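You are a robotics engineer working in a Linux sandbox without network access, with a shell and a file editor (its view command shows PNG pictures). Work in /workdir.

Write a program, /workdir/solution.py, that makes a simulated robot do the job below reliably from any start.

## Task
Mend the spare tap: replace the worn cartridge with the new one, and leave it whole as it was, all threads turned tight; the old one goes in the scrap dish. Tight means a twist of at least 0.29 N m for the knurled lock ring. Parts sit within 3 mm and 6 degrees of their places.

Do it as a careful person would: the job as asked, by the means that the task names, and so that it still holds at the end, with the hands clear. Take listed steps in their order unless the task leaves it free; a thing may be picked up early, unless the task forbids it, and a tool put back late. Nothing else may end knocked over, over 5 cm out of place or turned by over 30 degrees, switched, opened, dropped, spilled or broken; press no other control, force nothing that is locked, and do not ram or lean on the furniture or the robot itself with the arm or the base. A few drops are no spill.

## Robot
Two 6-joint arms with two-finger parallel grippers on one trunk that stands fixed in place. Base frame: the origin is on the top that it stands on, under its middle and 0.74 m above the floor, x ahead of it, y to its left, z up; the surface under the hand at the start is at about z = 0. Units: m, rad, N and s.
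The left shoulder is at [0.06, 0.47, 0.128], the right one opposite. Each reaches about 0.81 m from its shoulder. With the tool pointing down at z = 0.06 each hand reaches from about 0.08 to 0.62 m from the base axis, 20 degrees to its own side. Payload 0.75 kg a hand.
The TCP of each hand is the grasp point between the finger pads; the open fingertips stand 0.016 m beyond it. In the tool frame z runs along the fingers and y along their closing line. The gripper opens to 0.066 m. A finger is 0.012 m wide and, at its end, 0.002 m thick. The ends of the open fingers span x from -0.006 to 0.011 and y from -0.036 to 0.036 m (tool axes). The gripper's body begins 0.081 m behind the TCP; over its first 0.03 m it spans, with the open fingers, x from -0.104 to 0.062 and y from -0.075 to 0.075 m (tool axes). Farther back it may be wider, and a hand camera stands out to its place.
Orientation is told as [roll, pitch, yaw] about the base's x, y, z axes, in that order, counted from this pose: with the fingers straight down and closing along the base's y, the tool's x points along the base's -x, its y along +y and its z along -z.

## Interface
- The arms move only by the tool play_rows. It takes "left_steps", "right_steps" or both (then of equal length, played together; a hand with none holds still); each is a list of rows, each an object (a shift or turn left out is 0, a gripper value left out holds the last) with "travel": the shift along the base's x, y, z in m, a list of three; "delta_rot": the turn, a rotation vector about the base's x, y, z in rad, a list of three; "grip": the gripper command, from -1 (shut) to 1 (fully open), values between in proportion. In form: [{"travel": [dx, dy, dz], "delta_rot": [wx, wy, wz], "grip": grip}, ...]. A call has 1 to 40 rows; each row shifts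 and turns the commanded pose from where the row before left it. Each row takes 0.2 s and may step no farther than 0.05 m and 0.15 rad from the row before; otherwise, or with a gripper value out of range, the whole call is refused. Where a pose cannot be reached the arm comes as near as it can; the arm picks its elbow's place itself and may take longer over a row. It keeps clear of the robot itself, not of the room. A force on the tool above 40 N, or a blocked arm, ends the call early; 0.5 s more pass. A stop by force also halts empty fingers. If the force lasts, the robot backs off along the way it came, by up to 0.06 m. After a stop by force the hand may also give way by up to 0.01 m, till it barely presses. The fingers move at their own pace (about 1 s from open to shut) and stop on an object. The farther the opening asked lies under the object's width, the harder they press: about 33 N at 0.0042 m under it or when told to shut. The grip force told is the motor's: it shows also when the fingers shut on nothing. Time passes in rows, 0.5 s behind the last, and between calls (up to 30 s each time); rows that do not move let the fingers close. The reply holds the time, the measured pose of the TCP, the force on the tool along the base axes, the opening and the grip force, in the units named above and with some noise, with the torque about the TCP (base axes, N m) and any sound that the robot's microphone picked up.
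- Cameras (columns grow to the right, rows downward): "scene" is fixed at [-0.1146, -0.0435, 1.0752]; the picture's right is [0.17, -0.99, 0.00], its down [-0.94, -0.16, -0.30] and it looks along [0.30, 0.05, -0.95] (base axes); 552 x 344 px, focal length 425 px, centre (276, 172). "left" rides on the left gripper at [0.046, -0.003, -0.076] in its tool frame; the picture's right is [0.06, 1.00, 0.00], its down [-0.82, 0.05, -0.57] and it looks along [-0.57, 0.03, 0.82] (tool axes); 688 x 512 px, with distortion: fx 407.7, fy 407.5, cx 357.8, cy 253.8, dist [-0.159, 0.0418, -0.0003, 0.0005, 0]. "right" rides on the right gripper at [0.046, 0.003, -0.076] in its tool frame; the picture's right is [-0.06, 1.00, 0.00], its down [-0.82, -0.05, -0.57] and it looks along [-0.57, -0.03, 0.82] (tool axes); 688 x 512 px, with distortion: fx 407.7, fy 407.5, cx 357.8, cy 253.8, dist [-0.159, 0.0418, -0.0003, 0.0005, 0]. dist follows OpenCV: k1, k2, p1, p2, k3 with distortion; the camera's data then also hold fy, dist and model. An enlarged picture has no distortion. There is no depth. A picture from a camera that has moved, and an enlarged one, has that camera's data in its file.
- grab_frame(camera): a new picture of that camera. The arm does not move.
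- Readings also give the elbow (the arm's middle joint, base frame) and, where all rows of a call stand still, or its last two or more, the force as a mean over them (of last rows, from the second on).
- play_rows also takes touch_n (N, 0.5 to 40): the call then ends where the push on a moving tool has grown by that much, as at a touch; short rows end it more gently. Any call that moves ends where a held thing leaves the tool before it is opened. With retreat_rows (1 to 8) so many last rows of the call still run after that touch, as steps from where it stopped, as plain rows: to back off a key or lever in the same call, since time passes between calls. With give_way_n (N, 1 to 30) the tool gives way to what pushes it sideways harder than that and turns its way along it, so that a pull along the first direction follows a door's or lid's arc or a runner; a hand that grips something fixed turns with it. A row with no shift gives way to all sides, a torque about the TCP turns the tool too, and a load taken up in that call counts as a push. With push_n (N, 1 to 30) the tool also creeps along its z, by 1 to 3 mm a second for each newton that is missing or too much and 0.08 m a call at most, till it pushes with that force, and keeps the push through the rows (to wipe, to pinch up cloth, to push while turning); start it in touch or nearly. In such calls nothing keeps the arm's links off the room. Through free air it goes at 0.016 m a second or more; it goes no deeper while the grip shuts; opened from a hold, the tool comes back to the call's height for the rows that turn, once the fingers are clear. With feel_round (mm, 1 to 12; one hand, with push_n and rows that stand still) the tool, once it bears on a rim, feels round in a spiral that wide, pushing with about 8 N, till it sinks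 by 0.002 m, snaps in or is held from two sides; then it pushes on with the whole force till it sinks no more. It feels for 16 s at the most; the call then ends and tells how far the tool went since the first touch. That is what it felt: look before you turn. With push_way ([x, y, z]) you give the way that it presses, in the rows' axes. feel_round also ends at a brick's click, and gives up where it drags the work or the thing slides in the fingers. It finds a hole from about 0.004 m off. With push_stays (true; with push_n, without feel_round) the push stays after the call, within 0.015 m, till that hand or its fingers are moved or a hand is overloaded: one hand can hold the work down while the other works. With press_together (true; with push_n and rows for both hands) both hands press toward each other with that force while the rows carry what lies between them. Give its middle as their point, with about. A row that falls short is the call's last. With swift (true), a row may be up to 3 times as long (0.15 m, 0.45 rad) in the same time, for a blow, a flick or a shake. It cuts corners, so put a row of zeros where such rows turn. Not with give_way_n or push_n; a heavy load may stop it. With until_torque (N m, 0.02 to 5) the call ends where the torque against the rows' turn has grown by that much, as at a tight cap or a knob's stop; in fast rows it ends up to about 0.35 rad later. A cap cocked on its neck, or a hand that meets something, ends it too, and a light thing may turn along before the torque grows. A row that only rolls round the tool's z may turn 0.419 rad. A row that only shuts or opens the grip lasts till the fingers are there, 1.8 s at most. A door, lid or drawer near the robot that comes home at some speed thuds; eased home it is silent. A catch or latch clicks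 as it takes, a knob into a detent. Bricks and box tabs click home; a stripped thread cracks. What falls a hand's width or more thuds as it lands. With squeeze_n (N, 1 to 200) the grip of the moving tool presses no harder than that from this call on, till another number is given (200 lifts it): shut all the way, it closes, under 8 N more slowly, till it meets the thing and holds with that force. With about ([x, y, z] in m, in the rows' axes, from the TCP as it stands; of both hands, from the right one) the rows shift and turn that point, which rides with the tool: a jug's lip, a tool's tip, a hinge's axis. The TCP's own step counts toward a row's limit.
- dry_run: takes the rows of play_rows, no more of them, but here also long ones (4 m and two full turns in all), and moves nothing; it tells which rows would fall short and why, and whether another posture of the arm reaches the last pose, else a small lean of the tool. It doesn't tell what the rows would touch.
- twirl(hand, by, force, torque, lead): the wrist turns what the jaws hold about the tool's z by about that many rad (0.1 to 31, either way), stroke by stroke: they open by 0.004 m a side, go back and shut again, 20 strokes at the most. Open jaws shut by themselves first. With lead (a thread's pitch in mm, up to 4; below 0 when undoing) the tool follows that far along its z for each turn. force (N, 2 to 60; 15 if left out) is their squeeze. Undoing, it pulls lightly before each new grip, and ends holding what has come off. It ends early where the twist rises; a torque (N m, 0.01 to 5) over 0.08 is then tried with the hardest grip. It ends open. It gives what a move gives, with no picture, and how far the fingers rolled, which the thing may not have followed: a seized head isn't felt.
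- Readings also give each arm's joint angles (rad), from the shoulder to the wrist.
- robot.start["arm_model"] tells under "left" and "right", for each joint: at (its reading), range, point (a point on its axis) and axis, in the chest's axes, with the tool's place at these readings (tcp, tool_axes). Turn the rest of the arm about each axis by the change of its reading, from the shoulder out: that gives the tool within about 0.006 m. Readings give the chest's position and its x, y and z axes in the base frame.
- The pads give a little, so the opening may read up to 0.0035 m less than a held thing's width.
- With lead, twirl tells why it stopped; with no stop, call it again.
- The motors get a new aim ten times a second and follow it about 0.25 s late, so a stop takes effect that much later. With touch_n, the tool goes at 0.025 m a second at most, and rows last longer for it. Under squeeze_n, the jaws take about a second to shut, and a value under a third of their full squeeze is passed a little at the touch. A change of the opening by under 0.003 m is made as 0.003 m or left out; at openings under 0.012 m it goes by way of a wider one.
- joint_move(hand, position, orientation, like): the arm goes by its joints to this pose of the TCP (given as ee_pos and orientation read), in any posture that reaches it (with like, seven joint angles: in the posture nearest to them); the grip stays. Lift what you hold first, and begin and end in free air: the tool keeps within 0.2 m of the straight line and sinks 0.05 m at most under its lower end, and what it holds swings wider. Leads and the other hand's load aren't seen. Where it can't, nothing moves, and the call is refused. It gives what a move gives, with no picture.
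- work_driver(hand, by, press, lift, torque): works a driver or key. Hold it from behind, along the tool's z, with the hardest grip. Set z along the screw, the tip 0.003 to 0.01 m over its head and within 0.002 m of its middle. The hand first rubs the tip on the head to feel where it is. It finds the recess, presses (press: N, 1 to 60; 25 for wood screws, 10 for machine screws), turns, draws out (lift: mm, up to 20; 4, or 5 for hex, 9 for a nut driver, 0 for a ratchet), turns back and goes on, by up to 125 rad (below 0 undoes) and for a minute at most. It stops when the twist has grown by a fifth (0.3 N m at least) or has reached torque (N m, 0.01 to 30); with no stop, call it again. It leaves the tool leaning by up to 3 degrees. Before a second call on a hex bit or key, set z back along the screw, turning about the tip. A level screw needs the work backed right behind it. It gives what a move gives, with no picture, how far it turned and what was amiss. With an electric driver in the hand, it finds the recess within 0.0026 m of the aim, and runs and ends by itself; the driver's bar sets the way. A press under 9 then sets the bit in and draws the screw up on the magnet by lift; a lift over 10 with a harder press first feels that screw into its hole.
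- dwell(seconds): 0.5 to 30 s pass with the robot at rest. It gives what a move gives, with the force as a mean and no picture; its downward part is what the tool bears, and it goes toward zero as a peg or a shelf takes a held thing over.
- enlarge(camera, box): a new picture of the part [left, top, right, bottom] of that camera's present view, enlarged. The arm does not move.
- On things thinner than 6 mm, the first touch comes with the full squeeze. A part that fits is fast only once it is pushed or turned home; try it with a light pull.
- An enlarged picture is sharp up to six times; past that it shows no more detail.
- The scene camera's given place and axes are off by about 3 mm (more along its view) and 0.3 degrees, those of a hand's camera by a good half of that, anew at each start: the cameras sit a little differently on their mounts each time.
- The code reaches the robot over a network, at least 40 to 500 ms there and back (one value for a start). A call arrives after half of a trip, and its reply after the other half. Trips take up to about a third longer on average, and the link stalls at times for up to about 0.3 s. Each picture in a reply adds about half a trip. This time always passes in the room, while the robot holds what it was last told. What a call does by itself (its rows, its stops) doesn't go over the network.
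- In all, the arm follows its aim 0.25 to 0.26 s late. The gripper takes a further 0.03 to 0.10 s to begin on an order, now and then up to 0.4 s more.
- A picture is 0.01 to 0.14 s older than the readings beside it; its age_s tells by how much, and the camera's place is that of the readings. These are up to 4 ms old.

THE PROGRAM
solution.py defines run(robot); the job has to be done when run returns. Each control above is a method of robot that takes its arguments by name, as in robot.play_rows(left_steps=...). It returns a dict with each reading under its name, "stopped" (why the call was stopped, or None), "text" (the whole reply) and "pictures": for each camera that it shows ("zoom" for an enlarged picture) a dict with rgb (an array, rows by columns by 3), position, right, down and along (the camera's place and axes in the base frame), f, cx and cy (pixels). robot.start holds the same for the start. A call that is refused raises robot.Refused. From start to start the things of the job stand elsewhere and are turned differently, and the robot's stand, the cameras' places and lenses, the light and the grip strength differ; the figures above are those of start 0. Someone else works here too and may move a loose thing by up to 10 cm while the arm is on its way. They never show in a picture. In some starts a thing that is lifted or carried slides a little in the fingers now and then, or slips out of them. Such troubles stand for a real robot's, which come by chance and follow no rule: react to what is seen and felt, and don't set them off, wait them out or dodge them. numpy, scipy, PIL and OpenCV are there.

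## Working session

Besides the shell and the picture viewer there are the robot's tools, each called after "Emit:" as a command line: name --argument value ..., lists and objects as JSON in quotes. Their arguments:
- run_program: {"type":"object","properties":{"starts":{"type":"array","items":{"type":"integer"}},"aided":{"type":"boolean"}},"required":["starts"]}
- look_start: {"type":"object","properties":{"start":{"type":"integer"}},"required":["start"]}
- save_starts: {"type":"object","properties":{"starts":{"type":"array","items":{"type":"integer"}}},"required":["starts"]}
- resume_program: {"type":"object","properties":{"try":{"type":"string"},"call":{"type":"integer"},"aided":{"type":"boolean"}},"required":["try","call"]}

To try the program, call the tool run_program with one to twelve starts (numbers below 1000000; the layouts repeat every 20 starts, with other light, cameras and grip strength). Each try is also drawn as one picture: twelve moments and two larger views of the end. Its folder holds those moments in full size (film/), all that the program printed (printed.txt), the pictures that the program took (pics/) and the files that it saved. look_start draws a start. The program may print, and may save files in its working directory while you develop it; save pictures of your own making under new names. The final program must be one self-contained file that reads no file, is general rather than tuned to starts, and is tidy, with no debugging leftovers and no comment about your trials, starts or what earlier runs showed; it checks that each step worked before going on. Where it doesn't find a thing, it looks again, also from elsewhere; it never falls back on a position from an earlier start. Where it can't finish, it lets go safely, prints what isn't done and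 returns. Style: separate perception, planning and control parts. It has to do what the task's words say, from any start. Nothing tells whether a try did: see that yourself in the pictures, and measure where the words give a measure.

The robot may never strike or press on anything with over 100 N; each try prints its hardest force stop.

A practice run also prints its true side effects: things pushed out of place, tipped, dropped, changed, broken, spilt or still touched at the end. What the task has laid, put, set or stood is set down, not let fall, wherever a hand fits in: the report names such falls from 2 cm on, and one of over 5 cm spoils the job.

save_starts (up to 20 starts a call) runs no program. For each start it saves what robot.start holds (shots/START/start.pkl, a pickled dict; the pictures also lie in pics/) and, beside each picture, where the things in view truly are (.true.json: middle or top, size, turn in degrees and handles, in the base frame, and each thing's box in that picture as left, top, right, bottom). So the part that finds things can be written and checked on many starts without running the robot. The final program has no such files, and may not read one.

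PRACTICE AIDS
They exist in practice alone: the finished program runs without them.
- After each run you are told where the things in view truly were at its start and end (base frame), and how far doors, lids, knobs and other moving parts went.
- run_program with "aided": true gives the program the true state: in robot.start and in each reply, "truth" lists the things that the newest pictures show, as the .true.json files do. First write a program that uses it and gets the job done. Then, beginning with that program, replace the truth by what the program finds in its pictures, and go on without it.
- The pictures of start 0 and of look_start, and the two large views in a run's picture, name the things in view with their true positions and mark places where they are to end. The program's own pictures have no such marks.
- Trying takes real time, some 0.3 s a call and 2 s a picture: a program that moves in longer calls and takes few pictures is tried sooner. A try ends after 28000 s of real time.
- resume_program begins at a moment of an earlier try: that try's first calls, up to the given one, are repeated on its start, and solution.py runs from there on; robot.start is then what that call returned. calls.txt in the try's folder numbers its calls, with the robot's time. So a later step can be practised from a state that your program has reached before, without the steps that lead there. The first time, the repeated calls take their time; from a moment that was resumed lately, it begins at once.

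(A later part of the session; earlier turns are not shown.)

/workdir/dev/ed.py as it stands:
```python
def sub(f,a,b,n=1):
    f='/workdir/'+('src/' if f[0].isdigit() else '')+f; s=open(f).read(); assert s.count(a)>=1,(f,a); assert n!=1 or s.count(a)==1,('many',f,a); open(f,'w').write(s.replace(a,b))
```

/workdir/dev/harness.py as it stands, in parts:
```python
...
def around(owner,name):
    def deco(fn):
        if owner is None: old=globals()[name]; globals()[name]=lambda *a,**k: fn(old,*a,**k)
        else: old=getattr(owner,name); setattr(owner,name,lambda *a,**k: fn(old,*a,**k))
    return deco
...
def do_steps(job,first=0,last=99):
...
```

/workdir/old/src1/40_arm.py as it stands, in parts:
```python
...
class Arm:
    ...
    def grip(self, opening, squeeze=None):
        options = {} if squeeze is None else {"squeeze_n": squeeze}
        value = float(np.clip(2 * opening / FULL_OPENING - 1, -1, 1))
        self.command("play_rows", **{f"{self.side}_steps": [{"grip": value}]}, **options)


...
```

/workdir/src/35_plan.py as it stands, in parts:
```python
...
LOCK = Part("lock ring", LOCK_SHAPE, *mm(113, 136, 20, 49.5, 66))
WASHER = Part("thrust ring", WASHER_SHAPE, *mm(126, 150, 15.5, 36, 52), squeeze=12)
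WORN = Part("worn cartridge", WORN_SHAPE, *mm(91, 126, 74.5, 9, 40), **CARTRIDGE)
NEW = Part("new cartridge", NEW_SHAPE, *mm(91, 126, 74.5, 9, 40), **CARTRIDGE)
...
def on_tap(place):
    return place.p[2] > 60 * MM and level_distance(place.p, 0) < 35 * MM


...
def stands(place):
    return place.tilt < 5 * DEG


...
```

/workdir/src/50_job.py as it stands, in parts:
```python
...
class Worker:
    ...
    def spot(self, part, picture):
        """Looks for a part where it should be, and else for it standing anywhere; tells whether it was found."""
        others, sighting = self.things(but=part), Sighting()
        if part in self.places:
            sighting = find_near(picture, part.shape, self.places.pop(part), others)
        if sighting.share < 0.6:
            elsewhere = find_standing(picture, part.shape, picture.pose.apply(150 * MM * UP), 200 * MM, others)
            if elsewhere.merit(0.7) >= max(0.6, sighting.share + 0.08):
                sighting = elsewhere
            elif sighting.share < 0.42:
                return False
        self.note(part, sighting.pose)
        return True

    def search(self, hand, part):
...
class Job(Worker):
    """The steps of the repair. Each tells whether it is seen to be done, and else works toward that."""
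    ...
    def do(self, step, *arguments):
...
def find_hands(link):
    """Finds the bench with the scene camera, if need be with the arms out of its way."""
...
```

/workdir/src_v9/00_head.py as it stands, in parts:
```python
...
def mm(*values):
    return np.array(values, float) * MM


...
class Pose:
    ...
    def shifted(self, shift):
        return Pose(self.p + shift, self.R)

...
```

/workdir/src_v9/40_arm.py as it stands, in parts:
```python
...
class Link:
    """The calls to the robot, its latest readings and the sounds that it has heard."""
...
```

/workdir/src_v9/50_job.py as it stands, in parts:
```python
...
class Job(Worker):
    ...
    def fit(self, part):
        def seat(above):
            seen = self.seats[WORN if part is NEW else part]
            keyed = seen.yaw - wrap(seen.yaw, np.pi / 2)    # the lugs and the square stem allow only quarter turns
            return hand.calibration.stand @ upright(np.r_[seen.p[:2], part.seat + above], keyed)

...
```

```bash
cd /workdir && cp src_v9/50_job.py src/50_job.py && cp src_v9/35_plan.py src/35_plan.py && python3 - <<'EOF'
exec(open('dev/ed.py').read())
sub('50_job.py','''            seen = self.seats[WORN if part is NEW else part]
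''','''            seen = self.seats[{NEW: WORN, WASHER: LOCK}.get(part, part)]    # the lock ring shows the axis better
''')
sub('50_job.py','''            elif sighting.share < 0.42:
                return False
''','''            elif sighting.share < 0.42:
                return False
            elif part is WASHER and on_tap(sighting.pose) and stands(sighting.pose):
                return False    # hanging askew on the cartridge's neck, it looks half as it does when seated
''')
EOF
diff -r src src_v9
cat > dev/t10.py <<'EOF'
OFF=[None]
@around(Worker,'put')
def _(f,w,h,wanted):
    if h.grip.part is WASHER and OFF[0] is not None:
        o=OFF[0]; OFF[0]=None
        f(w,h,lambda: wanted().shifted(mm(*o,0)))
        w.places[WASHER]=w.places[WASHER].shifted(-mm(*o,0)); return
    return f(w,h,wanted)
def wt(tag):
    t=SPY.truth.get('thrust ring'); c=SPY.truth.get('new cartridge')
    print('  TRUTH',tag,SPY.n,'fresh' if 'thrust ring' in SPY.fresh else 'stale',(np.array(t['centre'])-TRUE0)*1000,'tilt',t['tilt'],'| cart',(np.array(c['centre'])-TRUE0)*1000,c['tilt'])
HUNG=[0]
@around(Worker,'spot')
def _(f,w,part,pic):
    r=f(w,part,pic)
    if part is WASHER and SPY.truth['thrust ring']['tilt']>10: wt(f'hangs, spot {r}'); HUNG[0]=1
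    return r
def main(robot):
    global SAVE
    link=Link(robot); job=Job(link,*find_hands(link))
    do_steps(job,0,9)
    offs=[(0,-3.0),(0,-3.6),(0,3.6)]
    for o in offs:
        print('== OFFSET',o,SPY.n); OFF[0]=o; job.tugged=False
        job.do(job.fit,WASHER); wt('accepted')
        if HUNG[0] or o==offs[-1]: break
        job.do(job.take_off,WASHER)
    SAVE=False
    do_steps(job,10)
EOF
sh dev/mk.sh t10.py && python3 -c "import solution"
```

```text
diff -r src/23_parts.py src_v9/23_parts.py
41c41
< WASHER_SHAPE = Shape(lathe((18.5, 0), (18.5, 5)), mm((18.8, 4.5), (11.8, 5), (18.8, 0.5)), low_rims=mm((11.8, 0)),
---
> WASHER_SHAPE = Shape(lathe((18.5, 0), (18.5, 5)), mm((18.5, 5), (11.8, 5), (18.6, 0)), low_rims=mm((11.8, 0)),
diff -r src/50_job.py src_v9/50_job.py
71,72d70
<             elif part is WASHER and on_tap(sighting.pose) and stands(sighting.pose):
<                 return False    # hanging askew on the cartridge's neck, it looks half as it does when seated
399c397
<             seen = self.seats[{NEW: WORN, WASHER: LOCK}.get(part, part)]    # the lock ring shows the axis better
---
>             seen = self.seats[WORN if part is NEW else part]
```

Emit:
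run_program --starts '[806,901,902,903,911]' --aided true

```text
start 806: the program ran to its end; ended at 851 s after 349 calls; force stops 0; side effects: none; picture: runs/058_start806/film.png
truly, at the start (base frame, m): new cartridge middle [0.268, -0.155, 0.047], turned -60.0 degrees; cover dome middle [0.223, 0.03, 0.129], turned -90.0 degrees; tap handle middle [0.19, 0.03, 0.168], turned -90.0 degrees; scrap dish inside top [0.238, -0.248, 0.013], turned -8.0 degrees; scrap dish middle [0.238, -0.248, 0.022], turned -8.0 degrees; tap stand middle [0.231, 0.003, 0.065], turned -90.0 degrees; tap leaflet middle [0.437, 0.048, 0.133], turned -94.0 degrees; tap parts board middle [0.208, 0.03, 0.01], turned -90.0 degrees; yellow t-shirt middle [0.369, -0.507, 0.037], its own corners (two of the hem, then the upper outer ends) [[0.373, -0.586, 0.006], [0.365, -0.514, 0.006], [0.467, -0.458, 0.006], [0.292, -0.562, 0.006]], the middle of its top edge [0.392, -0.423, 0.01], 21% lying open; washing basket middle [0.378, -0.51, 0.04], turned 0.0 degrees; trap leaflet middle [0.667, 0.462, 0.133], turned -90.0 degrees
truly, at the end (base frame, m): cover dome middle [0.224, 0.028, 0.129], turned -98.0 degrees; tap handle middle [0.19, 0.029, 0.168], turned -90.0 degrees; worn cartridge middle [0.238, -0.245, 0.05], turned -90.0 degrees; scrap dish inside top [0.238, -0.248, 0.013], turned -8.0 degrees; scrap dish middle [0.238, -0.248, 0.022], turned -8.0 degrees; yellow t-shirt middle [0.369, -0.507, 0.037], its own corners (two of the hem, then the upper outer ends) [[0.373, -0.586, 0.006], [0.365, -0.514, 0.006], [0.467, -0.458, 0.006], [0.292, -0.562, 0.006]], the middle of its top edge [0.392, -0.423, 0.01], 21% lying open; washing basket middle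 [0.378, -0.51, 0.04], turned 0.0 degrees; tap stand middle [0.231, 0.002, 0.065], turned -90.0 degrees; tap leaflet middle [0.437, 0.048, 0.133], turned -94.0 degrees; tap parts board middle [0.208, 0.029, 0.01], turned -90.0 degrees; trap leaflet middle [0.667, 0.462, 0.133], turned -90.0 degrees

start 901: the program ran to its end; ended at 823 s after 339 calls; force stops 0; side effects: none; picture: runs/058_start901/film.png
truly, at the start (base frame, m): new cartridge middle [0.268, -0.155, 0.047], turned -60.0 degrees; cover dome middle [0.223, 0.03, 0.129], turned -90.0 degrees; tap handle middle [0.19, 0.03, 0.168], turned -90.0 degrees; scrap dish inside top [0.255, -0.251, 0.013], turned 4.0 degrees; tap stand middle [0.231, 0.003, 0.065], turned -90.0 degrees; scrap dish middle [0.255, -0.251, 0.022], turned 4.0 degrees; tap leaflet middle [0.439, -0.063, 0.133], turned -91.0 degrees; tap parts board middle [0.208, 0.03, 0.01], turned -90.0 degrees; yellow t-shirt middle [0.369, -0.507, 0.037], its own corners (two of the hem, then the upper outer ends) [[0.373, -0.586, 0.006], [0.365, -0.514, 0.006], [0.467, -0.458, 0.006], [0.292, -0.562, 0.006]], the middle of its top edge [0.392, -0.423, 0.01], 21% lying open; washing basket middle [0.378, -0.51, 0.04], turned 0.0 degrees; filter leaflet middle [0.667, 0.03, 0.133], turned -90.0 degrees
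truly, at the end (base frame, m): cover dome middle [0.223, 0.03, 0.129], turned -90.0 degrees; tap handle middle [0.19, 0.03, 0.168], turned -91.0 degrees; worn cartridge middle [0.257, -0.25, 0.051], turned -90.0 degrees; scrap dish inside top [0.255, -0.251, 0.013], turned 4.0 degrees; scrap dish middle [0.255, -0.251, 0.022], turned 4.0 degrees; yellow t-shirt middle [0.369, -0.507, 0.037], its own corners (two of the hem, then the upper outer ends) [[0.373, -0.586, 0.006], [0.365, -0.514, 0.006], [0.467, -0.458, 0.006], [0.292, -0.562, 0.006]], the middle of its top edge [0.392, -0.423, 0.01], 21% lying open; washing basket middle [0.378, -0.51, 0.04], turned 0.0 degrees; tap leaflet middle [0.439, -0.063, 0.133], turned -91.0 degrees; tap stand middle [0.231, 0.003, 0.065], turned -90.0 degrees; tap parts board middle [0.208, 0.03, 0.01], turned -90.0 degrees; trap leaflet middle [0.667, 0.462, 0.133], turned -90.0 degrees

start 902: the program ran to its end; ended at 773 s after 354 calls; force stops 0; side effects: none; picture: runs/058_start902/film.png
truly, at the start (base frame, m): new cartridge middle [0.268, -0.155, 0.047], turned -60.0 degrees; cover dome middle [0.223, 0.03, 0.129], turned -90.0 degrees; tap handle middle [0.19, 0.03, 0.168], turned -90.0 degrees; scrap dish inside top [0.168, -0.245, 0.013], turned -90.0 degrees; tap stand middle [0.231, 0.003, 0.065], turned -90.0 degrees; tap leaflet middle [0.439, -0.011, 0.133], turned -93.0 degrees; tap parts board middle [0.208, 0.03, 0.01], turned -90.0 degrees; scrap dish middle [0.168, -0.245, 0.022], turned -90.0 degrees; yellow t-shirt middle [0.369, -0.507, 0.037], its own corners (two of the hem, then the upper outer ends) [[0.373, -0.586, 0.006], [0.365, -0.514, 0.006], [0.467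, -0.458, 0.006], [0.292, -0.562, 0.006]], the middle of its top edge [0.392, -0.423, 0.01], 21% lying open; washing basket middle [0.378, -0.51, 0.04], turned 0.0 degrees; filter leaflet middle [0.667, 0.03, 0.133], turned -90.0 degrees
truly, at the end (base frame, m): cover dome middle [0.223, 0.029, 0.129], turned -90.0 degrees; tap handle middle [0.19, 0.029, 0.168], turned -90.0 degrees; worn cartridge middle [0.168, -0.243, 0.051], turned -90.0 degrees; scrap dish inside top [0.168, -0.245, 0.013], turned -90.0 degrees; scrap dish middle [0.168, -0.245, 0.022], turned -90.0 degrees; yellow t-shirt middle [0.369, -0.507, 0.037], its own corners (two of the hem, then the upper outer ends) [[0.373, -0.586, 0.006], [0.365, -0.514, 0.006], [0.467, -0.458, 0.006], [0.292, -0.562, 0.006]], the middle of its top edge [0.392, -0.423, 0.01], 21% lying open; washing basket middle [0.378, -0.51, 0.04], turned 0.0 degrees; tap stand middle [0.231, 0.002, 0.065], turned -90.0 degrees; tap leaflet middle [0.439, -0.011, 0.133], turned -93.0 degrees; tap parts board middle [0.208, 0.03, 0.01], turned -90.0 degrees; trap leaflet middle [0.667, 0.462, 0.133], turned -90.0 degrees

start 903: the program ran to its end; ended at 852 s after 363 calls; force stops 0; side effects: none; picture: runs/058_start903/film.png
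truly, at the start (base frame, m): new cartridge middle [0.268, -0.155, 0.047], turned -60.0 degrees; cover dome middle [0.223, 0.03, 0.129], turned -90.0 degrees; tap handle middle [0.19, 0.03, 0.168], turned -90.0 degrees; scrap dish inside top [0.168, -0.245, 0.013], turned -90.0 degrees; scrap dish middle [0.168, -0.245, 0.022], turned -90.0 degrees; tap stand middle [0.231, 0.003, 0.065], turned -90.0 degrees; tap parts board middle [0.208, 0.03, 0.01], turned -90.0 degrees; tap leaflet middle [0.439, 0.115, 0.133], turned -93.0 degrees; yellow t-shirt middle [0.369, -0.507, 0.037], its own corners (two of the hem, then the upper outer ends) [[0.373, -0.586, 0.006], [0.365, -0.514, 0.006], [0.467, -0.458, 0.006], [0.292, -0.562, 0.006]], the middle of its top edge [0.392, -0.423, 0.01], 21% lying open; trap leaflet middle [0.667, 0.462, 0.133], turned -90.0 degrees; washing basket middle [0.378, -0.51, 0.04], turned 0.0 degrees
truly, at the end (base frame, m): cover dome middle [0.224, 0.029, 0.129], turned -91.0 degrees; tap handle middle [0.19, 0.029, 0.168], turned -91.0 degrees; worn cartridge middle [0.167, -0.245, 0.051], turned -90.0 degrees; scrap dish inside top [0.168, -0.245, 0.013], turned -90.0 degrees; scrap dish middle [0.168, -0.245, 0.022], turned -90.0 degrees; yellow t-shirt middle [0.369, -0.507, 0.037], its own corners (two of the hem, then the upper outer ends) [[0.373, -0.586, 0.006], [0.365, -0.514, 0.006], [0.467, -0.458, 0.006], [0.292, -0.562, 0.006]], the middle of its top edge [0.392, -0.423, 0.01], 21% lying open; washing basket middle [0.378, -0.51, 0.04], turned 0.0 degrees; tap leaflet middle [0.439, 0.115, 0.133], turned -93.0 degrees; tap stand middle [0.231, 0.002, 0.065], turned -90.0 degrees; tap parts board middle [0.208, 0.029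, 0.01], turned -90.0 degrees; trap leaflet middle [0.667, 0.462, 0.133], turned -90.0 degrees

start 911: the program ran to its end; ended at 1017 s after 417 calls; force stops 0; side effects: none; picture: runs/058_start911/film.png
truly, at the start (base frame, m): new cartridge middle [0.218, -0.205, 0.047], turned -60.0 degrees; cover dome middle [0.173, -0.02, 0.129], turned -90.0 degrees; tap handle middle [0.14, -0.02, 0.168], turned -90.0 degrees; scrap dish inside top [0.118, -0.295, 0.013], turned -90.0 degrees; yellow t-shirt middle [0.319, -0.557, 0.037], its own corners (two of the hem, then the upper outer ends) [[0.323, -0.636, 0.006], [0.315, -0.564, 0.006], [0.417, -0.508, 0.006], [0.242, -0.612, 0.006]], the middle of its top edge [0.342, -0.473, 0.01], 21% lying open; washing basket middle [0.328, -0.56, 0.04], turned 0.0 degrees; scrap dish middle [0.118, -0.295, 0.022], turned -90.0 degrees; trap leaflet middle [0.617, 0.412, 0.133], turned -90.0 degrees
truly, at the end (base frame, m): cover dome middle [0.174, -0.018, 0.129], turned -89.0 degrees; tap handle middle [0.14, -0.019, 0.168], turned -90.0 degrees; worn cartridge middle [0.117, -0.292, 0.051], turned -91.0 degrees; scrap dish inside top [0.118, -0.294, 0.013], turned -90.0 degrees; scrap dish middle [0.118, -0.294, 0.022], turned -90.0 degrees; yellow t-shirt middle [0.319, -0.557, 0.037], its own corners (two of the hem, then the upper outer ends) [[0.323, -0.636, 0.006], [0.315, -0.564, 0.006], [0.417, -0.508, 0.006], [0.242, -0.612, 0.006]], the middle of its top edge [0.342, -0.473, 0.01], 21% lying open; washing basket middle [0.328, -0.56, 0.04], turned 0.0 degrees; tap stand middle [0.181, -0.045, 0.065], turned -90.0 degrees; tap leaflet middle [0.391, -0.049, 0.133], turned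 -85.0 degrees; tap parts board middle [0.158, -0.019, 0.01], turned -90.0 degrees; trap leaflet middle [0.617, 0.412, 0.133], turned -90.0 degrees
```

```bash
cd /workdir && cat src/*.py > solution.py && python3 dev/lint.py solution.py; for s in 806 901 902 903 911; do echo "#### $s"; sed -n '/== OFFSET/,/== 11/p' runs/058_start$s/notes.txt | grep -E "OFFSET|TRUTH|Trying|Error|Failure|CHECK|tight|fallen|near new|MOVED" | cut -c1-150 | head -30; done
```

```text
unused def run
blank mm
blank remembered
blank Solid
blank Calibration
blank across
blank Link
blank Worker
blank Job
dups [] undefined []
2234 lines
#### 806
== OFFSET (0, -3.0) 142
  TRUTH hangs, spot False 163 fresh [  0.  -3. 143.] tilt 31 | cart [  0.  -1. 128.] 0
Trying again: the thrust ring is not where it should be.
    fallen thrust ring 0.46 80 [ -0.7   5.7 124.5] err [ -0.7   8.7 -16. ] (yaw 1) truetilt 31 1s
    fallen thrust ring 0.92 182 [ -0.6   0.  143.4] err [-0.6  3.   2.9] (yaw 1) truetilt 31 2s
  TRUTH hangs, spot True 170 fresh [  0.  -3. 143.] tilt 31 | cart [  0.  -1. 128.] 0
CHECK CARTRIDGE thrust ring 181
    near new cartridge 0.72 87 [ 0.2 -0.4 91.6] err [0.2 0.6 1.1] 0.3
CHECKED 186
  TRUTH accepted 204 fresh [  1.  -2. 128.] tilt 0 | cart [  0.  -1. 128.] 0
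 [264: -21 T-0.48 w48.6] [265: 0 T-0.1 w48.6] [266: 0 T0.22 w48.6] [267: -0 T0.57 w48.6]The lock ring is tight: the wrist read 0.57 N m.
#### 901
== OFFSET (0, -3.0) 139
  TRUTH hangs, spot False 162 fresh [  0.  -2. 143.] tilt 30 | cart [  1.   0. 128.] 0
Trying again: the thrust ring is not where it should be.
    fallen thrust ring 0.73 80 [  0.7   6.8 125.6] err [  0.7   8.8 -14.9] (yaw 4) truetilt 30 1s
    fallen thrust ring 0.84 172 [ -0.   -1.4 142.3] err [-0.   0.6  1.8] (yaw 4) truetilt 30 2s
  TRUTH hangs, spot True 169 fresh [  0.  -2. 143.] tilt 30 | cart [  1.   0. 128.] 0
CHECK CARTRIDGE thrust ring 179
    near new cartridge 0.78 87 [ 0.3  0.2 91.5] err [-0.7  0.2  1. ] 0.3
CHECKED 184
  TRUTH accepted 203 fresh [  0.   0. 128.] tilt 0 | cart [  0.   0. 128.] 0
 [266: -22 T-0.58 w48.7] [267: 0 T-0.11 w48.6] [268: 0 T0.24 w48.6] [269: -0 T0.58 w48.6]The lock ring is tight: the wrist read 0.58 N m.
#### 902
== OFFSET (0, -3.0) 136
  TRUTH hangs, spot False 162 fresh [  1.  -2. 143.] tilt 26 | cart [  0.  -1. 128.] 0
Trying again: the thrust ring is not where it should be.
    fallen thrust ring 0.94 87 [ -0.1   0.2 142.6] err [-1.1  2.2  2.1] (yaw -2) truetilt 26 1s
    fallen thrust ring 0.96 170 [ -0.1  -0.3 142.1] err [-1.1  1.7  1.6] (yaw -2) truetilt 26 2s
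  TRUTH hangs, spot True 169 fresh [  1.  -2. 143.] tilt 26 | cart [  0.  -1. 128.] 0
CHECK CARTRIDGE thrust ring 185
    near new cartridge 0.83 87 [-0.4 -0.2 91.6] err [-0.4  0.8  1.1] -1.1
CHECKED 202
  TRUTH accepted 222 fresh [  1.  -1. 128.] tilt 0 | cart [  0.  -1. 128.] 0
 [272: -25 T-0.34 w50.2] [273: 0 T0.01 w50.2] [274: -0 T0.34 w50.2] [275: -1 T0.42 w50.2] [276: -1 T0.46 w50.2] [277: -2 T0.35 w50.2] [278: -2 T0.11 w
#### 903
== OFFSET (0, -3.0) 154
  TRUTH hangs, spot False 177 fresh [  0.  -3. 143.] tilt 33 | cart [  1.  -1. 128.] 0
Trying again: the thrust ring is not where it should be.
    fallen thrust ring 0.21 101 [-38.9  93.   16. ] err [ -38.9   96.  -124.5] (yaw 5) truetilt 33 2s
    fallen thrust ring 0.88 184 [ -0.3   0.1 143.6] err [-0.3  3.1  3.1] (yaw 5) truetilt 33 3s
  TRUTH hangs, spot True 184 fresh [  0.  -3. 143.] tilt 33 | cart [  1.  -1. 128.] 0
CHECK CARTRIDGE thrust ring 196
    near new cartridge 0.77 87 [ 0.3  0.  91.6] err [-0.7  1.   1.1] 0.1
CHECKED 201
  TRUTH accepted 220 fresh [  1.  -1. 128.] tilt 0 | cart [  1.  -1. 128.] 0
 [278: -24 T-0.41 w50.2] [279: 0 T-0.14 w50.2] [280: -0 T0.26 w50.2] [281: -1 T0.42 w50.2] [282: -2 T0.43 w50.2] [283: -2 T0.36 w50.2] [284: -2 T0.34 
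#### 911
== OFFSET (0, -3.0) 158
  TRUTH hangs, spot False 181 fresh [  0.  -1. 143.] tilt 31 | cart [  0.   0. 128.] 0
Trying again: the thrust ring is not where it should be.
    fallen thrust ring 0.52 71 [ -0.9   4.7 124.9] err [ -0.9   5.7 -15.6] (yaw 3) truetilt 31 1s
    fallen thrust ring 0.74 184 [ -1.5   1.5 143.5] err [-1.5  2.5  3. ] (yaw 3) truetilt 31 2s
  TRUTH hangs, spot True 188 fresh [  0.  -1. 143.] tilt 31 | cart [  0.   0. 128.] 0
CHECK CARTRIDGE thrust ring 206
    near new cartridge 0.85 87 [ 0.1  0.3 91.6] err [0.1 0.3 1.1] 0.2
CHECKED 211
  TRUTH accepted 240 fresh [  0.   0. 128.] tilt 0 | cart [  0.   1. 128.] 0
Trying again: the left hand was stopped on its way.
    fallen lock ring 0.83 50 [-35.4 307.8   9.3] err [-0.4  0.8 -0.2] (yaw -122) 2s
    fallen lock ring 0.90 150 [-35.9 307.7   9.2] err [-0.9  0.7 -0.3] (yaw -122) 3s
Trying again: the left hand was stopped on its way.
    fallen lock ring 0.81 52 [-39.6 320.9  34.9] err [ 1.4 10.9 25.4] (yaw -119) 2s
    fallen lock ring 0.87 152 [-40.9 310.3   8. ] err [ 0.1  0.3 -1.5] (yaw -119) 4s
 [336: -30 T-0.32 w49.9] [337: 0 T-0.01 w49.9] [338: -1 T0.14 w49.6] [339: -2 T0.2 w49.3] [340: -1 T0.26 w49.3] [341: -1 T0.24 w49.0] [342: -2 T0.22 w
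```

```bash
cd /workdir && cp solution.py final_v3.py && rm -rf src_v10 && cp -r src src_v10 && for s in 902 903 911; do grep -o "The lock ring is tight.*" runs/058_start$s/notes.txt; done; grep -E "^  !" runs/058_start911/notes.txt | cut -c1-150; grep -c "development only" solution.py
```

```text
The lock ring is tight: the wrist read 0.52 N m.
The lock ring is tight: the wrist read 0.50 N m.
The lock ring is tight: the wrist read 0.51 N m.
  ! 246 stopped in row 11 (left hand): the held thing left the tool; the commanded pose is now the measured one
  ! 257 stopped in row 8 (left hand): the held thing left the tool; the commanded pose is now the measured one
0
```

Emit:
run_program --starts '[920,921,922,923,924,925,926,927,928,929,930,931]'

```text
start 920: the program ran to its end; ended at 711 s after 297 calls; force stops 0; side effects: none; picture: runs/059_start920/film.png
truly, at the start (base frame, m): new cartridge middle [0.268, -0.155, 0.047], turned -60.0 degrees; cover dome middle [0.223, 0.03, 0.129], turned -90.0 degrees; tap handle middle [0.19, 0.03, 0.168], turned -90.0 degrees; scrap dish inside top [0.168, -0.245, 0.013], turned -90.0 degrees; tap stand middle [0.231, 0.003, 0.065], turned -90.0 degrees; tap leaflet middle [0.444, 0.046, 0.133], turned -87.0 degrees; tap parts board middle [0.208, 0.03, 0.01], turned -90.0 degrees; scrap dish middle [0.168, -0.245, 0.022], turned -90.0 degrees; yellow t-shirt middle [0.369, -0.507, 0.037], its own corners (two of the hem, then the upper outer ends) [[0.373, -0.586, 0.006], [0.365, -0.514, 0.006], [0.467, -0.458, 0.006], [0.292, -0.562, 0.006]], the middle of its top edge [0.392, -0.423, 0.01], 21% lying open; washing basket middle [0.378, -0.51, 0.04], turned 0.0 degrees; filter leaflet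 middle [0.667, 0.03, 0.133], turned -90.0 degrees
truly, at the end (base frame, m): cover dome middle [0.223, 0.03, 0.129], turned -90.0 degrees; tap handle middle [0.189, 0.03, 0.168], turned -91.0 degrees; worn cartridge middle [0.168, -0.242, 0.051], turned -90.0 degrees; scrap dish inside top [0.168, -0.245, 0.013], turned -90.0 degrees; scrap dish middle [0.168, -0.245, 0.022], turned -90.0 degrees; yellow t-shirt middle [0.369, -0.507, 0.037], its own corners (two of the hem, then the upper outer ends) [[0.373, -0.586, 0.006], [0.365, -0.514, 0.006], [0.467, -0.458, 0.006], [0.292, -0.562, 0.006]], the middle of its top edge [0.392, -0.423, 0.01], 21% lying open; washing basket middle [0.378, -0.51, 0.04], turned 0.0 degrees; tap stand middle [0.23, 0.003, 0.065], turned -90.0 degrees; tap parts board middle [0.208, 0.03, 0.01], turned -90.0 degrees; tap leaflet middle [0.444, 0.046, 0.133], turned -87.0 degrees; trap leaflet middle [0.667, 0.462, 0.133], turned -90.0 degrees
The lock ring is tight: the wrist read 0.50 N m.
The tap is mended and the worn cartridge is in the scrap dish.

start 921: the program ran to its end; ended at 638 s after 285 calls; force stops 0; side effects: none; picture: runs/059_start921/film.png
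truly, at the start (base frame, m): new cartridge middle [0.268, -0.155, 0.047], turned -60.0 degrees; cover dome middle [0.223, 0.03, 0.129], turned -90.0 degrees; tap handle middle [0.19, 0.03, 0.168], turned -90.0 degrees; scrap dish inside top [0.255, -0.251, 0.013], turned 4.0 degrees; tap stand middle [0.231, 0.003, 0.065], turned -90.0 degrees; scrap dish middle [0.255, -0.251, 0.022], turned 4.0 degrees; tap leaflet middle [0.439, -0.063, 0.133], turned -91.0 degrees; tap parts board middle [0.208, 0.03, 0.01], turned -90.0 degrees; yellow t-shirt middle [0.369, -0.507, 0.037], its own corners (two of the hem, then the upper outer ends) [[0.373, -0.586, 0.006], [0.365, -0.514, 0.006], [0.467, -0.458, 0.006], [0.292, -0.562, 0.006]], the middle of its top edge [0.392, -0.423, 0.01], 21% lying open; washing basket middle [0.378, -0.51, 0.04], turned 0.0 degrees; filter leaflet middle [0.667, 0.03, 0.133], turned -90.0 degrees
truly, at the end (base frame, m): cover dome middle [0.223, 0.03, 0.129], turned -90.0 degrees; tap handle middle [0.189, 0.03, 0.168], turned -90.0 degrees; worn cartridge middle [0.256, -0.25, 0.05], turned -90.0 degrees; scrap dish inside top [0.255, -0.251, 0.013], turned 4.0 degrees; scrap dish middle [0.255, -0.251, 0.022], turned 4.0 degrees; yellow t-shirt middle [0.369, -0.507, 0.037], its own corners (two of the hem, then the upper outer ends) [[0.373, -0.586, 0.006], [0.365, -0.514, 0.006], [0.467, -0.458, 0.006], [0.292, -0.562, 0.006]], the middle of its top edge [0.392, -0.423, 0.01], 21% lying open; washing basket middle [0.378, -0.51, 0.04], turned 0.0 degrees; tap leaflet middle [0.439, -0.063, 0.133], turned -91.0 degrees; tap stand middle [0.23, 0.003, 0.065], turned -90.0 degrees; tap parts board middle [0.208, 0.03, 0.01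], turned -90.0 degrees; trap leaflet middle [0.667, 0.462, 0.133], turned -90.0 degrees
The lock ring is tight: the wrist read 0.55 N m.
The tap is mended and the worn cartridge is in the scrap dish.

start 922: the program ran to its end; ended at 822 s after 319 calls; force stops 0; side effects: none; picture: runs/059_start922/film.png
truly, at the start (base frame, m): new cartridge middle [0.268, -0.155, 0.047], turned -60.0 degrees; cover dome middle [0.223, 0.03, 0.129], turned -90.0 degrees; tap handle middle [0.19, 0.03, 0.168], turned -90.0 degrees; scrap dish inside top [0.168, -0.245, 0.013], turned -90.0 degrees; tap stand middle [0.231, 0.003, 0.065], turned -90.0 degrees; tap leaflet middle [0.439, -0.011, 0.133], turned -93.0 degrees; tap parts board middle [0.208, 0.03, 0.01], turned -90.0 degrees; scrap dish middle [0.168, -0.245, 0.022], turned -90.0 degrees; yellow t-shirt middle [0.369, -0.507, 0.037], its own corners (two of the hem, then the upper outer ends) [[0.373, -0.586, 0.006], [0.365, -0.514, 0.006], [0.467, -0.458, 0.006], [0.292, -0.562, 0.006]], the middle of its top edge [0.392, -0.423, 0.01], 21% lying open; washing basket middle [0.378, -0.51, 0.04], turned 0.0 degrees; filter leaflet middle [0.667, 0.03, 0.133], turned -90.0 degrees
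truly, at the end (base frame, m): cover dome middle [0.222, 0.03, 0.129], turned -90.0 degrees; tap handle middle [0.189, 0.03, 0.168], turned -90.0 degrees; worn cartridge middle [0.168, -0.243, 0.051], turned -90.0 degrees; scrap dish inside top [0.168, -0.245, 0.013], turned -90.0 degrees; scrap dish middle [0.168, -0.245, 0.022], turned -90.0 degrees; yellow t-shirt middle [0.369, -0.507, 0.037], its own corners (two of the hem, then the upper outer ends) [[0.373, -0.586, 0.006], [0.365, -0.514, 0.006], [0.467, -0.458, 0.006], [0.292, -0.562, 0.006]], the middle of its top edge [0.392, -0.423, 0.01], 21% lying open; washing basket middle [0.378, -0.51, 0.04], turned 0.0 degrees; tap stand middle [0.23, 0.003, 0.065], turned -90.0 degrees; tap leaflet middle [0.439, -0.011, 0.133], turned -93.0 degrees; tap parts board middle [0.208, 0.03, 0.01], turned -90.0 degrees; trap leaflet middle [0.667, 0.462, 0.133], turned -90.0 degrees
The lock ring is tight: the wrist read 0.56 N m.
The tap is mended and the worn cartridge is in the scrap dish.

start 923: the program ran to its end; ended at 707 s after 290 calls; force stops 0; side effects: none; picture: runs/059_start923/film.png
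truly, at the start (base frame, m): new cartridge middle [0.268, -0.155, 0.047], turned -60.0 degrees; cover dome middle [0.223, 0.03, 0.129], turned -90.0 degrees; tap handle middle [0.19, 0.03, 0.168], turned -90.0 degrees; scrap dish inside top [0.168, -0.245, 0.013], turned -90.0 degrees; tap stand middle [0.231, 0.003, 0.065], turned -90.0 degrees; tap leaflet middle [0.439, 0.115, 0.133], turned -93.0 degrees; tap parts board middle [0.208, 0.03, 0.01], turned -90.0 degrees; scrap dish middle [0.168, -0.245, 0.022], turned -90.0 degrees; yellow t-shirt middle [0.369, -0.507, 0.037], its own corners (two of the hem, then the upper outer ends) [[0.373, -0.586, 0.006], [0.365, -0.514, 0.006], [0.467, -0.458, 0.006], [0.292, -0.562, 0.006]], the middle of its top edge [0.392, -0.423, 0.01], 21% lying open; washing basket middle [0.378, -0.51, 0.04], turned 0.0 degrees; filter leaflet middle [0.667, 0.03, 0.133], turned -90.0 degrees
truly, at the end (base frame, m): cover dome middle [0.223, 0.03, 0.129], turned -89.0 degrees; tap handle middle [0.19, 0.031, 0.168], turned -91.0 degrees; worn cartridge middle [0.168, -0.245, 0.051], turned -90.0 degrees; scrap dish inside top [0.168, -0.245, 0.013], turned -90.0 degrees; scrap dish middle [0.168, -0.245, 0.022], turned -90.0 degrees; yellow t-shirt middle [0.369, -0.507, 0.037], its own corners (two of the hem, then the upper outer ends) [[0.373, -0.586, 0.006], [0.365, -0.514, 0.006], [0.467, -0.458, 0.006], [0.292, -0.562, 0.006]], the middle of its top edge [0.392, -0.423, 0.01], 21% lying open; washing basket middle [0.378, -0.51, 0.04], turned 0.0 degrees; tap leaflet middle [0.439, 0.115, 0.133], turned -93.0 degrees; tap stand middle [0.231, 0.003, 0.065], turned -90.0 degrees; tap parts board middle [0.208, 0.03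, 0.01], turned -90.0 degrees; trap leaflet middle [0.667, 0.462, 0.133], turned -90.0 degrees
The lock ring is tight: the wrist read 0.64 N m.
The tap is mended and the worn cartridge is in the scrap dish.

start 924: the program ran to its end; ended at 655 s after 295 calls; force stops 0; side effects: none; picture: runs/059_start924/film.png
truly, at the start (base frame, m): new cartridge middle [0.268, -0.155, 0.047], turned -60.0 degrees; cover dome middle [0.223, 0.03, 0.129], turned -90.0 degrees; tap handle middle [0.19, 0.03, 0.168], turned -90.0 degrees; scrap dish inside top [0.168, -0.245, 0.013], turned -90.0 degrees; tap leaflet middle [0.435, -0.03, 0.133], turned -93.0 degrees; scrap dish middle [0.168, -0.245, 0.022], turned -90.0 degrees; tap stand middle [0.231, 0.003, 0.065], turned -90.0 degrees; tap parts board middle [0.208, 0.03, 0.01], turned -90.0 degrees; yellow t-shirt middle [0.369, -0.507, 0.037], its own corners (two of the hem, then the upper outer ends) [[0.373, -0.586, 0.006], [0.365, -0.514, 0.006], [0.467, -0.458, 0.006], [0.292, -0.562, 0.006]], the middle of its top edge [0.392, -0.423, 0.01], 21% lying open; washing basket middle [0.378, -0.51, 0.04], turned 0.0 degrees; trap leaflet middle [0.667, 0.462, 0.133], turned -90.0 degrees
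truly, at the end (base frame, m): cover dome middle [0.223, 0.029, 0.129], turned -90.0 degrees; tap handle middle [0.19, 0.029, 0.168], turned -90.0 degrees; worn cartridge middle [0.168, -0.244, 0.051], turned -90.0 degrees; scrap dish inside top [0.168, -0.245, 0.013], turned -90.0 degrees; scrap dish middle [0.168, -0.245, 0.022], turned -90.0 degrees; yellow t-shirt middle [0.369, -0.507, 0.037], its own corners (two of the hem, then the upper outer ends) [[0.373, -0.586, 0.006], [0.365, -0.514, 0.006], [0.467, -0.458, 0.006], [0.292, -0.562, 0.006]], the middle of its top edge [0.392, -0.423, 0.01], 21% lying open; washing basket middle [0.378, -0.51, 0.04], turned 0.0 degrees; tap leaflet middle [0.435, -0.03, 0.133], turned -93.0 degrees; tap stand middle [0.231, 0.002, 0.065], turned -90.0 degrees; tap parts board middle [0.208, 0.03, 0.01], turned -90.0 degrees; trap leaflet middle [0.667, 0.462, 0.133], turned -90.0 degrees
The lock ring is tight: the wrist read 0.69 N m.
The tap is mended and the worn cartridge is in the scrap dish.

start 925: the program ran to its end; ended at 680 s after 293 calls; force stops 0; side effects: none; picture: runs/059_start925/film.png
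truly, at the start (base frame, m): new cartridge middle [0.268, -0.155, 0.047], turned -60.0 degrees; cover dome middle [0.223, 0.03, 0.129], turned -90.0 degrees; tap handle middle [0.19, 0.03, 0.168], turned -90.0 degrees; scrap dish inside top [0.168, -0.245, 0.013], turned -90.0 degrees; scrap dish middle [0.168, -0.245, 0.022], turned -90.0 degrees; tap leaflet middle [0.444, -0.041, 0.133], turned -86.0 degrees; trap leaflet middle [0.667, 0.462, 0.133], turned -90.0 degrees; tap stand middle [0.231, 0.003, 0.065], turned -90.0 degrees; tap parts board middle [0.208, 0.03, 0.01], turned -90.0 degrees; yellow t-shirt middle [0.369, -0.507, 0.037], its own corners (two of the hem, then the upper outer ends) [[0.373, -0.586, 0.006], [0.365, -0.514, 0.006], [0.467, -0.458, 0.006], [0.292, -0.562, 0.006]], the middle of its top edge [0.392, -0.423, 0.01], 21% lying open; washing basket middle [0.378, -0.51, 0.04], turned 0.0 degrees
truly, at the end (base frame, m): cover dome middle [0.223, 0.03, 0.129], turned -89.0 degrees; tap handle middle [0.19, 0.03, 0.168], turned -90.0 degrees; worn cartridge middle [0.169, -0.244, 0.051], turned -90.0 degrees; scrap dish inside top [0.168, -0.245, 0.013], turned -90.0 degrees; scrap dish middle [0.168, -0.245, 0.022], turned -90.0 degrees; yellow t-shirt middle [0.369, -0.507, 0.037], its own corners (two of the hem, then the upper outer ends) [[0.373, -0.586, 0.006], [0.365, -0.514, 0.006], [0.467, -0.458, 0.006], [0.292, -0.562, 0.006]], the middle of its top edge [0.392, -0.423, 0.01], 21% lying open; washing basket middle [0.378, -0.51, 0.04], turned 0.0 degrees; tap leaflet middle [0.444, -0.041, 0.133], turned -86.0 degrees; tap stand middle [0.23, 0.003, 0.065], turned -90.0 degrees; tap parts board middle [0.208, 0.03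, 0.01], turned -90.0 degrees; trap leaflet middle [0.667, 0.462, 0.133], turned -90.0 degrees
The lock ring is tight: the wrist read 0.58 N m.
The tap is mended and the worn cartridge is in the scrap dish.

start 926: the program ran to its end; ended at 700 s after 284 calls; force stops 0; side effects: none; picture: runs/059_start926/film.png
truly, at the start (base frame, m): new cartridge middle [0.268, -0.155, 0.047], turned -60.0 degrees; cover dome middle [0.223, 0.03, 0.129], turned -90.0 degrees; tap handle middle [0.19, 0.03, 0.168], turned -90.0 degrees; scrap dish inside top [0.238, -0.248, 0.013], turned -8.0 degrees; tap stand middle [0.231, 0.003, 0.065], turned -90.0 degrees; tap leaflet middle [0.437, 0.048, 0.133], turned -94.0 degrees; scrap dish middle [0.238, -0.248, 0.022], turned -8.0 degrees; tap parts board middle [0.208, 0.03, 0.01], turned -90.0 degrees; yellow t-shirt middle [0.369, -0.507, 0.037], its own corners (two of the hem, then the upper outer ends) [[0.373, -0.586, 0.006], [0.365, -0.514, 0.006], [0.467, -0.458, 0.006], [0.292, -0.562, 0.006]], the middle of its top edge [0.392, -0.423, 0.01], 21% lying open; washing basket middle [0.378, -0.51, 0.04], turned 0.0 degrees; filter leaflet middle [0.667, 0.03, 0.133], turned -90.0 degrees
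truly, at the end (base frame, m): cover dome middle [0.223, 0.03, 0.129], turned -90.0 degrees; tap handle middle [0.19, 0.03, 0.168], turned -90.0 degrees; worn cartridge middle [0.239, -0.247, 0.05], turned -90.0 degrees; scrap dish inside top [0.238, -0.248, 0.013], turned -8.0 degrees; scrap dish middle [0.238, -0.248, 0.022], turned -8.0 degrees; yellow t-shirt middle [0.369, -0.507, 0.037], its own corners (two of the hem, then the upper outer ends) [[0.373, -0.586, 0.006], [0.365, -0.514, 0.006], [0.467, -0.458, 0.006], [0.292, -0.562, 0.006]], the middle of its top edge [0.392, -0.423, 0.01], 21% lying open; washing basket middle [0.378, -0.51, 0.04], turned 0.0 degrees; tap stand middle [0.231, 0.003, 0.065], turned -90.0 degrees; tap parts board middle [0.208, 0.03, 0.01], turned -90.0 degrees; tap leaflet middle [0.437, 0.048, 0.133], turned -94.0 degrees; trap leaflet middle [0.667, 0.462, 0.133], turned -90.0 degrees
The lock ring is tight: the wrist read 0.55 N m.
The tap is mended and the worn cartridge is in the scrap dish.

start 927: the program ran to its end; ended at 675 s after 272 calls; force stops 0; side effects: none; picture: runs/059_start927/film.png
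truly, at the start (base frame, m): new cartridge middle [0.268, -0.155, 0.047], turned -60.0 degrees; cover dome middle [0.223, 0.03, 0.129], turned -90.0 degrees; tap handle middle [0.19, 0.03, 0.168], turned -90.0 degrees; scrap dish inside top [0.168, -0.245, 0.013], turned -90.0 degrees; tap leaflet middle [0.424, -0.015, 0.133], turned -90.0 degrees; scrap dish middle [0.168, -0.245, 0.022], turned -90.0 degrees; tap stand middle [0.231, 0.003, 0.065], turned -90.0 degrees; tap parts board middle [0.208, 0.03, 0.01], turned -90.0 degrees; trap leaflet middle [0.667, 0.462, 0.133], turned -90.0 degrees; yellow t-shirt middle [0.369, -0.507, 0.037], its own corners (two of the hem, then the upper outer ends) [[0.373, -0.586, 0.006], [0.365, -0.514, 0.006], [0.467, -0.458, 0.006], [0.292, -0.562, 0.006]], the middle of its top edge [0.392, -0.423, 0.01], 21% lying open
truly, at the end (base frame, m): cover dome middle [0.223, 0.03, 0.129], turned -90.0 degrees; tap handle middle [0.19, 0.029, 0.168], turned -90.0 degrees; worn cartridge middle [0.168, -0.244, 0.051], turned -90.0 degrees; scrap dish inside top [0.168, -0.245, 0.013], turned -90.0 degrees; scrap dish middle [0.168, -0.245, 0.022], turned -90.0 degrees; yellow t-shirt middle [0.369, -0.507, 0.037], its own corners (two of the hem, then the upper outer ends) [[0.373, -0.586, 0.006], [0.365, -0.514, 0.006], [0.467, -0.458, 0.006], [0.292, -0.562, 0.006]], the middle of its top edge [0.392, -0.423, 0.01], 21% lying open; washing basket middle [0.378, -0.51, 0.04], turned 0.0 degrees; tap leaflet middle [0.424, -0.015, 0.133], turned -90.0 degrees; tap stand middle [0.231, 0.002, 0.065], turned -90.0 degrees; tap parts board middle [0.208, 0.03, 0.01], turned -90.0 degrees; trap leaflet middle [0.667, 0.462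, 0.133], turned -90.0 degrees
The lock ring is tight: the wrist read 0.56 N m.
The tap is mended and the worn cartridge is in the scrap dish.

start 928: the program ran to its end; ended at 810 s after 307 calls; force stops 0; side effects: none; picture: runs/059_start928/film.png
truly, at the start (base frame, m): new cartridge middle [0.268, -0.155, 0.047], turned -60.0 degrees; cover dome middle [0.223, 0.03, 0.129], turned -90.0 degrees; tap handle middle [0.19, 0.03, 0.168], turned -90.0 degrees; scrap dish inside top [0.168, -0.245, 0.013], turned -90.0 degrees; tap stand middle [0.231, 0.003, 0.065], turned -90.0 degrees; tap leaflet middle [0.45, -0.019, 0.133], turned -88.0 degrees; scrap dish middle [0.168, -0.245, 0.022], turned -90.0 degrees; tap parts board middle [0.208, 0.03, 0.01], turned -90.0 degrees; yellow t-shirt middle [0.369, -0.507, 0.037], its own corners (two of the hem, then the upper outer ends) [[0.373, -0.586, 0.006], [0.365, -0.514, 0.006], [0.467, -0.458, 0.006], [0.292, -0.562, 0.006]], the middle of its top edge [0.392, -0.423, 0.01], 21% lying open; washing basket middle [0.378, -0.51, 0.04], turned 0.0 degrees; filter leaflet middle [0.667, 0.03, 0.133], turned -90.0 degrees
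truly, at the end (base frame, m): cover dome middle [0.223, 0.03, 0.129], turned -90.0 degrees; tap handle middle [0.19, 0.03, 0.168], turned -90.0 degrees; worn cartridge middle [0.169, -0.245, 0.051], turned -90.0 degrees; scrap dish inside top [0.168, -0.245, 0.013], turned -90.0 degrees; scrap dish middle [0.168, -0.245, 0.022], turned -90.0 degrees; yellow t-shirt middle [0.369, -0.507, 0.037], its own corners (two of the hem, then the upper outer ends) [[0.373, -0.586, 0.006], [0.365, -0.514, 0.006], [0.467, -0.458, 0.006], [0.292, -0.562, 0.006]], the middle of its top edge [0.392, -0.423, 0.01], 21% lying open; washing basket middle [0.378, -0.51, 0.04], turned 0.0 degrees; tap stand middle [0.23, 0.003, 0.065], turned -90.0 degrees; tap leaflet middle [0.45, -0.019, 0.133], turned -88.0 degrees; tap parts board middle [0.208, 0.03, 0.01], turned -90.0 degrees; trap leaflet middle [0.667, 0.462, 0.133], turned -90.0 degrees
Trying again: the new cartridge does not go down.
The lock ring is tight: the wrist read 0.57 N m.
The tap is mended and the worn cartridge is in the scrap dish.

start 929: the program ran to its end; ended at 659 s after 289 calls; force stops 0; side effects: none; picture: runs/059_start929/film.png
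truly, at the start (base frame, m): new cartridge middle [0.268, -0.155, 0.047], turned -60.0 degrees; cover dome middle [0.223, 0.03, 0.129], turned -90.0 degrees; tap handle middle [0.19, 0.03, 0.168], turned -90.0 degrees; scrap dish inside top [0.168, -0.245, 0.013], turned -90.0 degrees; tap stand middle [0.231, 0.003, 0.065], turned -90.0 degrees; tap leaflet middle [0.444, -0.007, 0.133], turned -93.0 degrees; tap parts board middle [0.208, 0.03, 0.01], turned -90.0 degrees; scrap dish middle [0.168, -0.245, 0.022], turned -90.0 degrees; yellow t-shirt middle [0.369, -0.507, 0.037], its own corners (two of the hem, then the upper outer ends) [[0.373, -0.586, 0.006], [0.365, -0.514, 0.006], [0.467, -0.458, 0.006], [0.292, -0.562, 0.006]], the middle of its top edge [0.392, -0.423, 0.01], 21% lying open; washing basket middle [0.378, -0.51, 0.04], turned 0.0 degrees; filter leaflet middle [0.667, 0.03, 0.133], turned -90.0 degrees
truly, at the end (base frame, m): cover dome middle [0.223, 0.03, 0.129], turned -90.0 degrees; tap handle middle [0.19, 0.03, 0.168], turned -90.0 degrees; worn cartridge middle [0.169, -0.245, 0.051], turned -90.0 degrees; scrap dish inside top [0.168, -0.245, 0.013], turned -90.0 degrees; scrap dish middle [0.168, -0.245, 0.022], turned -90.0 degrees; yellow t-shirt middle [0.369, -0.507, 0.037], its own corners (two of the hem, then the upper outer ends) [[0.373, -0.586, 0.006], [0.365, -0.514, 0.006], [0.467, -0.458, 0.006], [0.292, -0.562, 0.006]], the middle of its top edge [0.392, -0.423, 0.01], 21% lying open; washing basket middle [0.378, -0.51, 0.04], turned 0.0 degrees; tap stand middle [0.231, 0.003, 0.065], turned -90.0 degrees; tap leaflet middle [0.444, -0.007, 0.133], turned -93.0 degrees; tap parts board middle [0.208,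 0.03, 0.01], turned -90.0 degrees; trap leaflet middle [0.667, 0.462, 0.133], turned -90.0 degrees
The lock ring is tight: the wrist read 0.52 N m.
The tap is mended and the worn cartridge is in the scrap dish.

start 930: the program ran to its end; ended at 714 s after 270 calls; force stops 0; side effects: none; picture: runs/059_start930/film.png
truly, at the start (base frame, m): new cartridge middle [0.268, -0.155, 0.047], turned -60.0 degrees; cover dome middle [0.223, 0.03, 0.129], turned -90.0 degrees; tap handle middle [0.19, 0.03, 0.168], turned -90.0 degrees; scrap dish inside top [0.168, -0.245, 0.013], turned -90.0 degrees; tap stand middle [0.231, 0.003, 0.065], turned -90.0 degrees; tap leaflet middle [0.458, 0.07, 0.133], turned -90.0 degrees; tap parts board middle [0.208, 0.03, 0.01], turned -90.0 degrees; scrap dish middle [0.168, -0.245, 0.022], turned -90.0 degrees; yellow t-shirt middle [0.369, -0.507, 0.037], its own corners (two of the hem, then the upper outer ends) [[0.373, -0.586, 0.006], [0.365, -0.514, 0.006], [0.467, -0.458, 0.006], [0.292, -0.562, 0.006]], the middle of its top edge [0.392, -0.423, 0.01], 21% lying open; washing basket middle [0.378, -0.51, 0.04], turned 0.0 degrees; filter leaflet middle [0.667, 0.03, 0.133], turned -90.0 degrees
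truly, at the end (base frame, m): cover dome middle [0.223, 0.03, 0.129], turned -90.0 degrees; tap handle middle [0.19, 0.031, 0.168], turned -91.0 degrees; worn cartridge middle [0.168, -0.244, 0.051], turned -90.0 degrees; scrap dish inside top [0.168, -0.245, 0.013], turned -90.0 degrees; scrap dish middle [0.168, -0.245, 0.022], turned -90.0 degrees; yellow t-shirt middle [0.369, -0.507, 0.037], its own corners (two of the hem, then the upper outer ends) [[0.373, -0.586, 0.006], [0.365, -0.514, 0.006], [0.467, -0.458, 0.006], [0.292, -0.562, 0.006]], the middle of its top edge [0.392, -0.423, 0.01], 21% lying open; washing basket middle [0.378, -0.51, 0.04], turned 0.0 degrees; tap stand middle [0.231, 0.003, 0.065], turned -90.0 degrees; tap leaflet middle [0.458, 0.07, 0.133], turned -90.0 degrees; tap parts board middle [0.208, 0.03, 0.01], turned -90.0 degrees; trap leaflet middle [0.667, 0.462, 0.133], turned -90.0 degrees
The lock ring is tight: the wrist read 0.56 N m.
The tap is mended and the worn cartridge is in the scrap dish.

start 931: the program ran to its end; ended at 659 s after 291 calls; force stops 0; side effects: none; picture: runs/059_start931/film.png
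truly, at the start (base frame, m): new cartridge middle [0.218, -0.205, 0.047], turned -60.0 degrees; cover dome middle [0.173, -0.02, 0.129], turned -90.0 degrees; tap handle middle [0.14, -0.02, 0.168], turned -90.0 degrees; scrap dish inside top [0.118, -0.295, 0.013], turned -90.0 degrees; yellow t-shirt middle [0.319, -0.557, 0.037], its own corners (two of the hem, then the upper outer ends) [[0.323, -0.636, 0.006], [0.315, -0.564, 0.006], [0.417, -0.508, 0.006], [0.242, -0.612, 0.006]], the middle of its top edge [0.342, -0.473, 0.01], 21% lying open; washing basket middle [0.328, -0.56, 0.04], turned 0.0 degrees; trap leaflet middle [0.617, 0.412, 0.133], turned -90.0 degrees; scrap dish middle [0.118, -0.295, 0.022], turned -90.0 degrees; tap leaflet middle [0.391, -0.049, 0.133], turned -85.0 degrees
truly, at the end (base frame, m): cover dome middle [0.173, -0.02, 0.129], turned -89.0 degrees; tap handle middle [0.14, -0.021, 0.168], turned -89.0 degrees; worn cartridge middle [0.118, -0.292, 0.051], turned -90.0 degrees; scrap dish inside top [0.118, -0.295, 0.013], turned -90.0 degrees; scrap dish middle [0.118, -0.295, 0.022], turned -90.0 degrees; yellow t-shirt middle [0.319, -0.557, 0.037], its own corners (two of the hem, then the upper outer ends) [[0.323, -0.636, 0.006], [0.315, -0.564, 0.006], [0.417, -0.508, 0.006], [0.242, -0.612, 0.006]], the middle of its top edge [0.342, -0.473, 0.01], 21% lying open; washing basket middle [0.328, -0.56, 0.04], turned 0.0 degrees; tap stand middle [0.181, -0.047, 0.065], turned -90.0 degrees; tap leaflet middle [0.391, -0.049, 0.133], turned -85.0 degrees; tap parts board middle [0.158, -0.02, 0.01], turned -90.0 degrees; trap leaflet middle [0.617, 0.412, 0.133], turned -90.0 degrees
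The lock ring is tight: the wrist read 0.54 N m.
The tap is mended and the worn cartridge is in the scrap dish.
```

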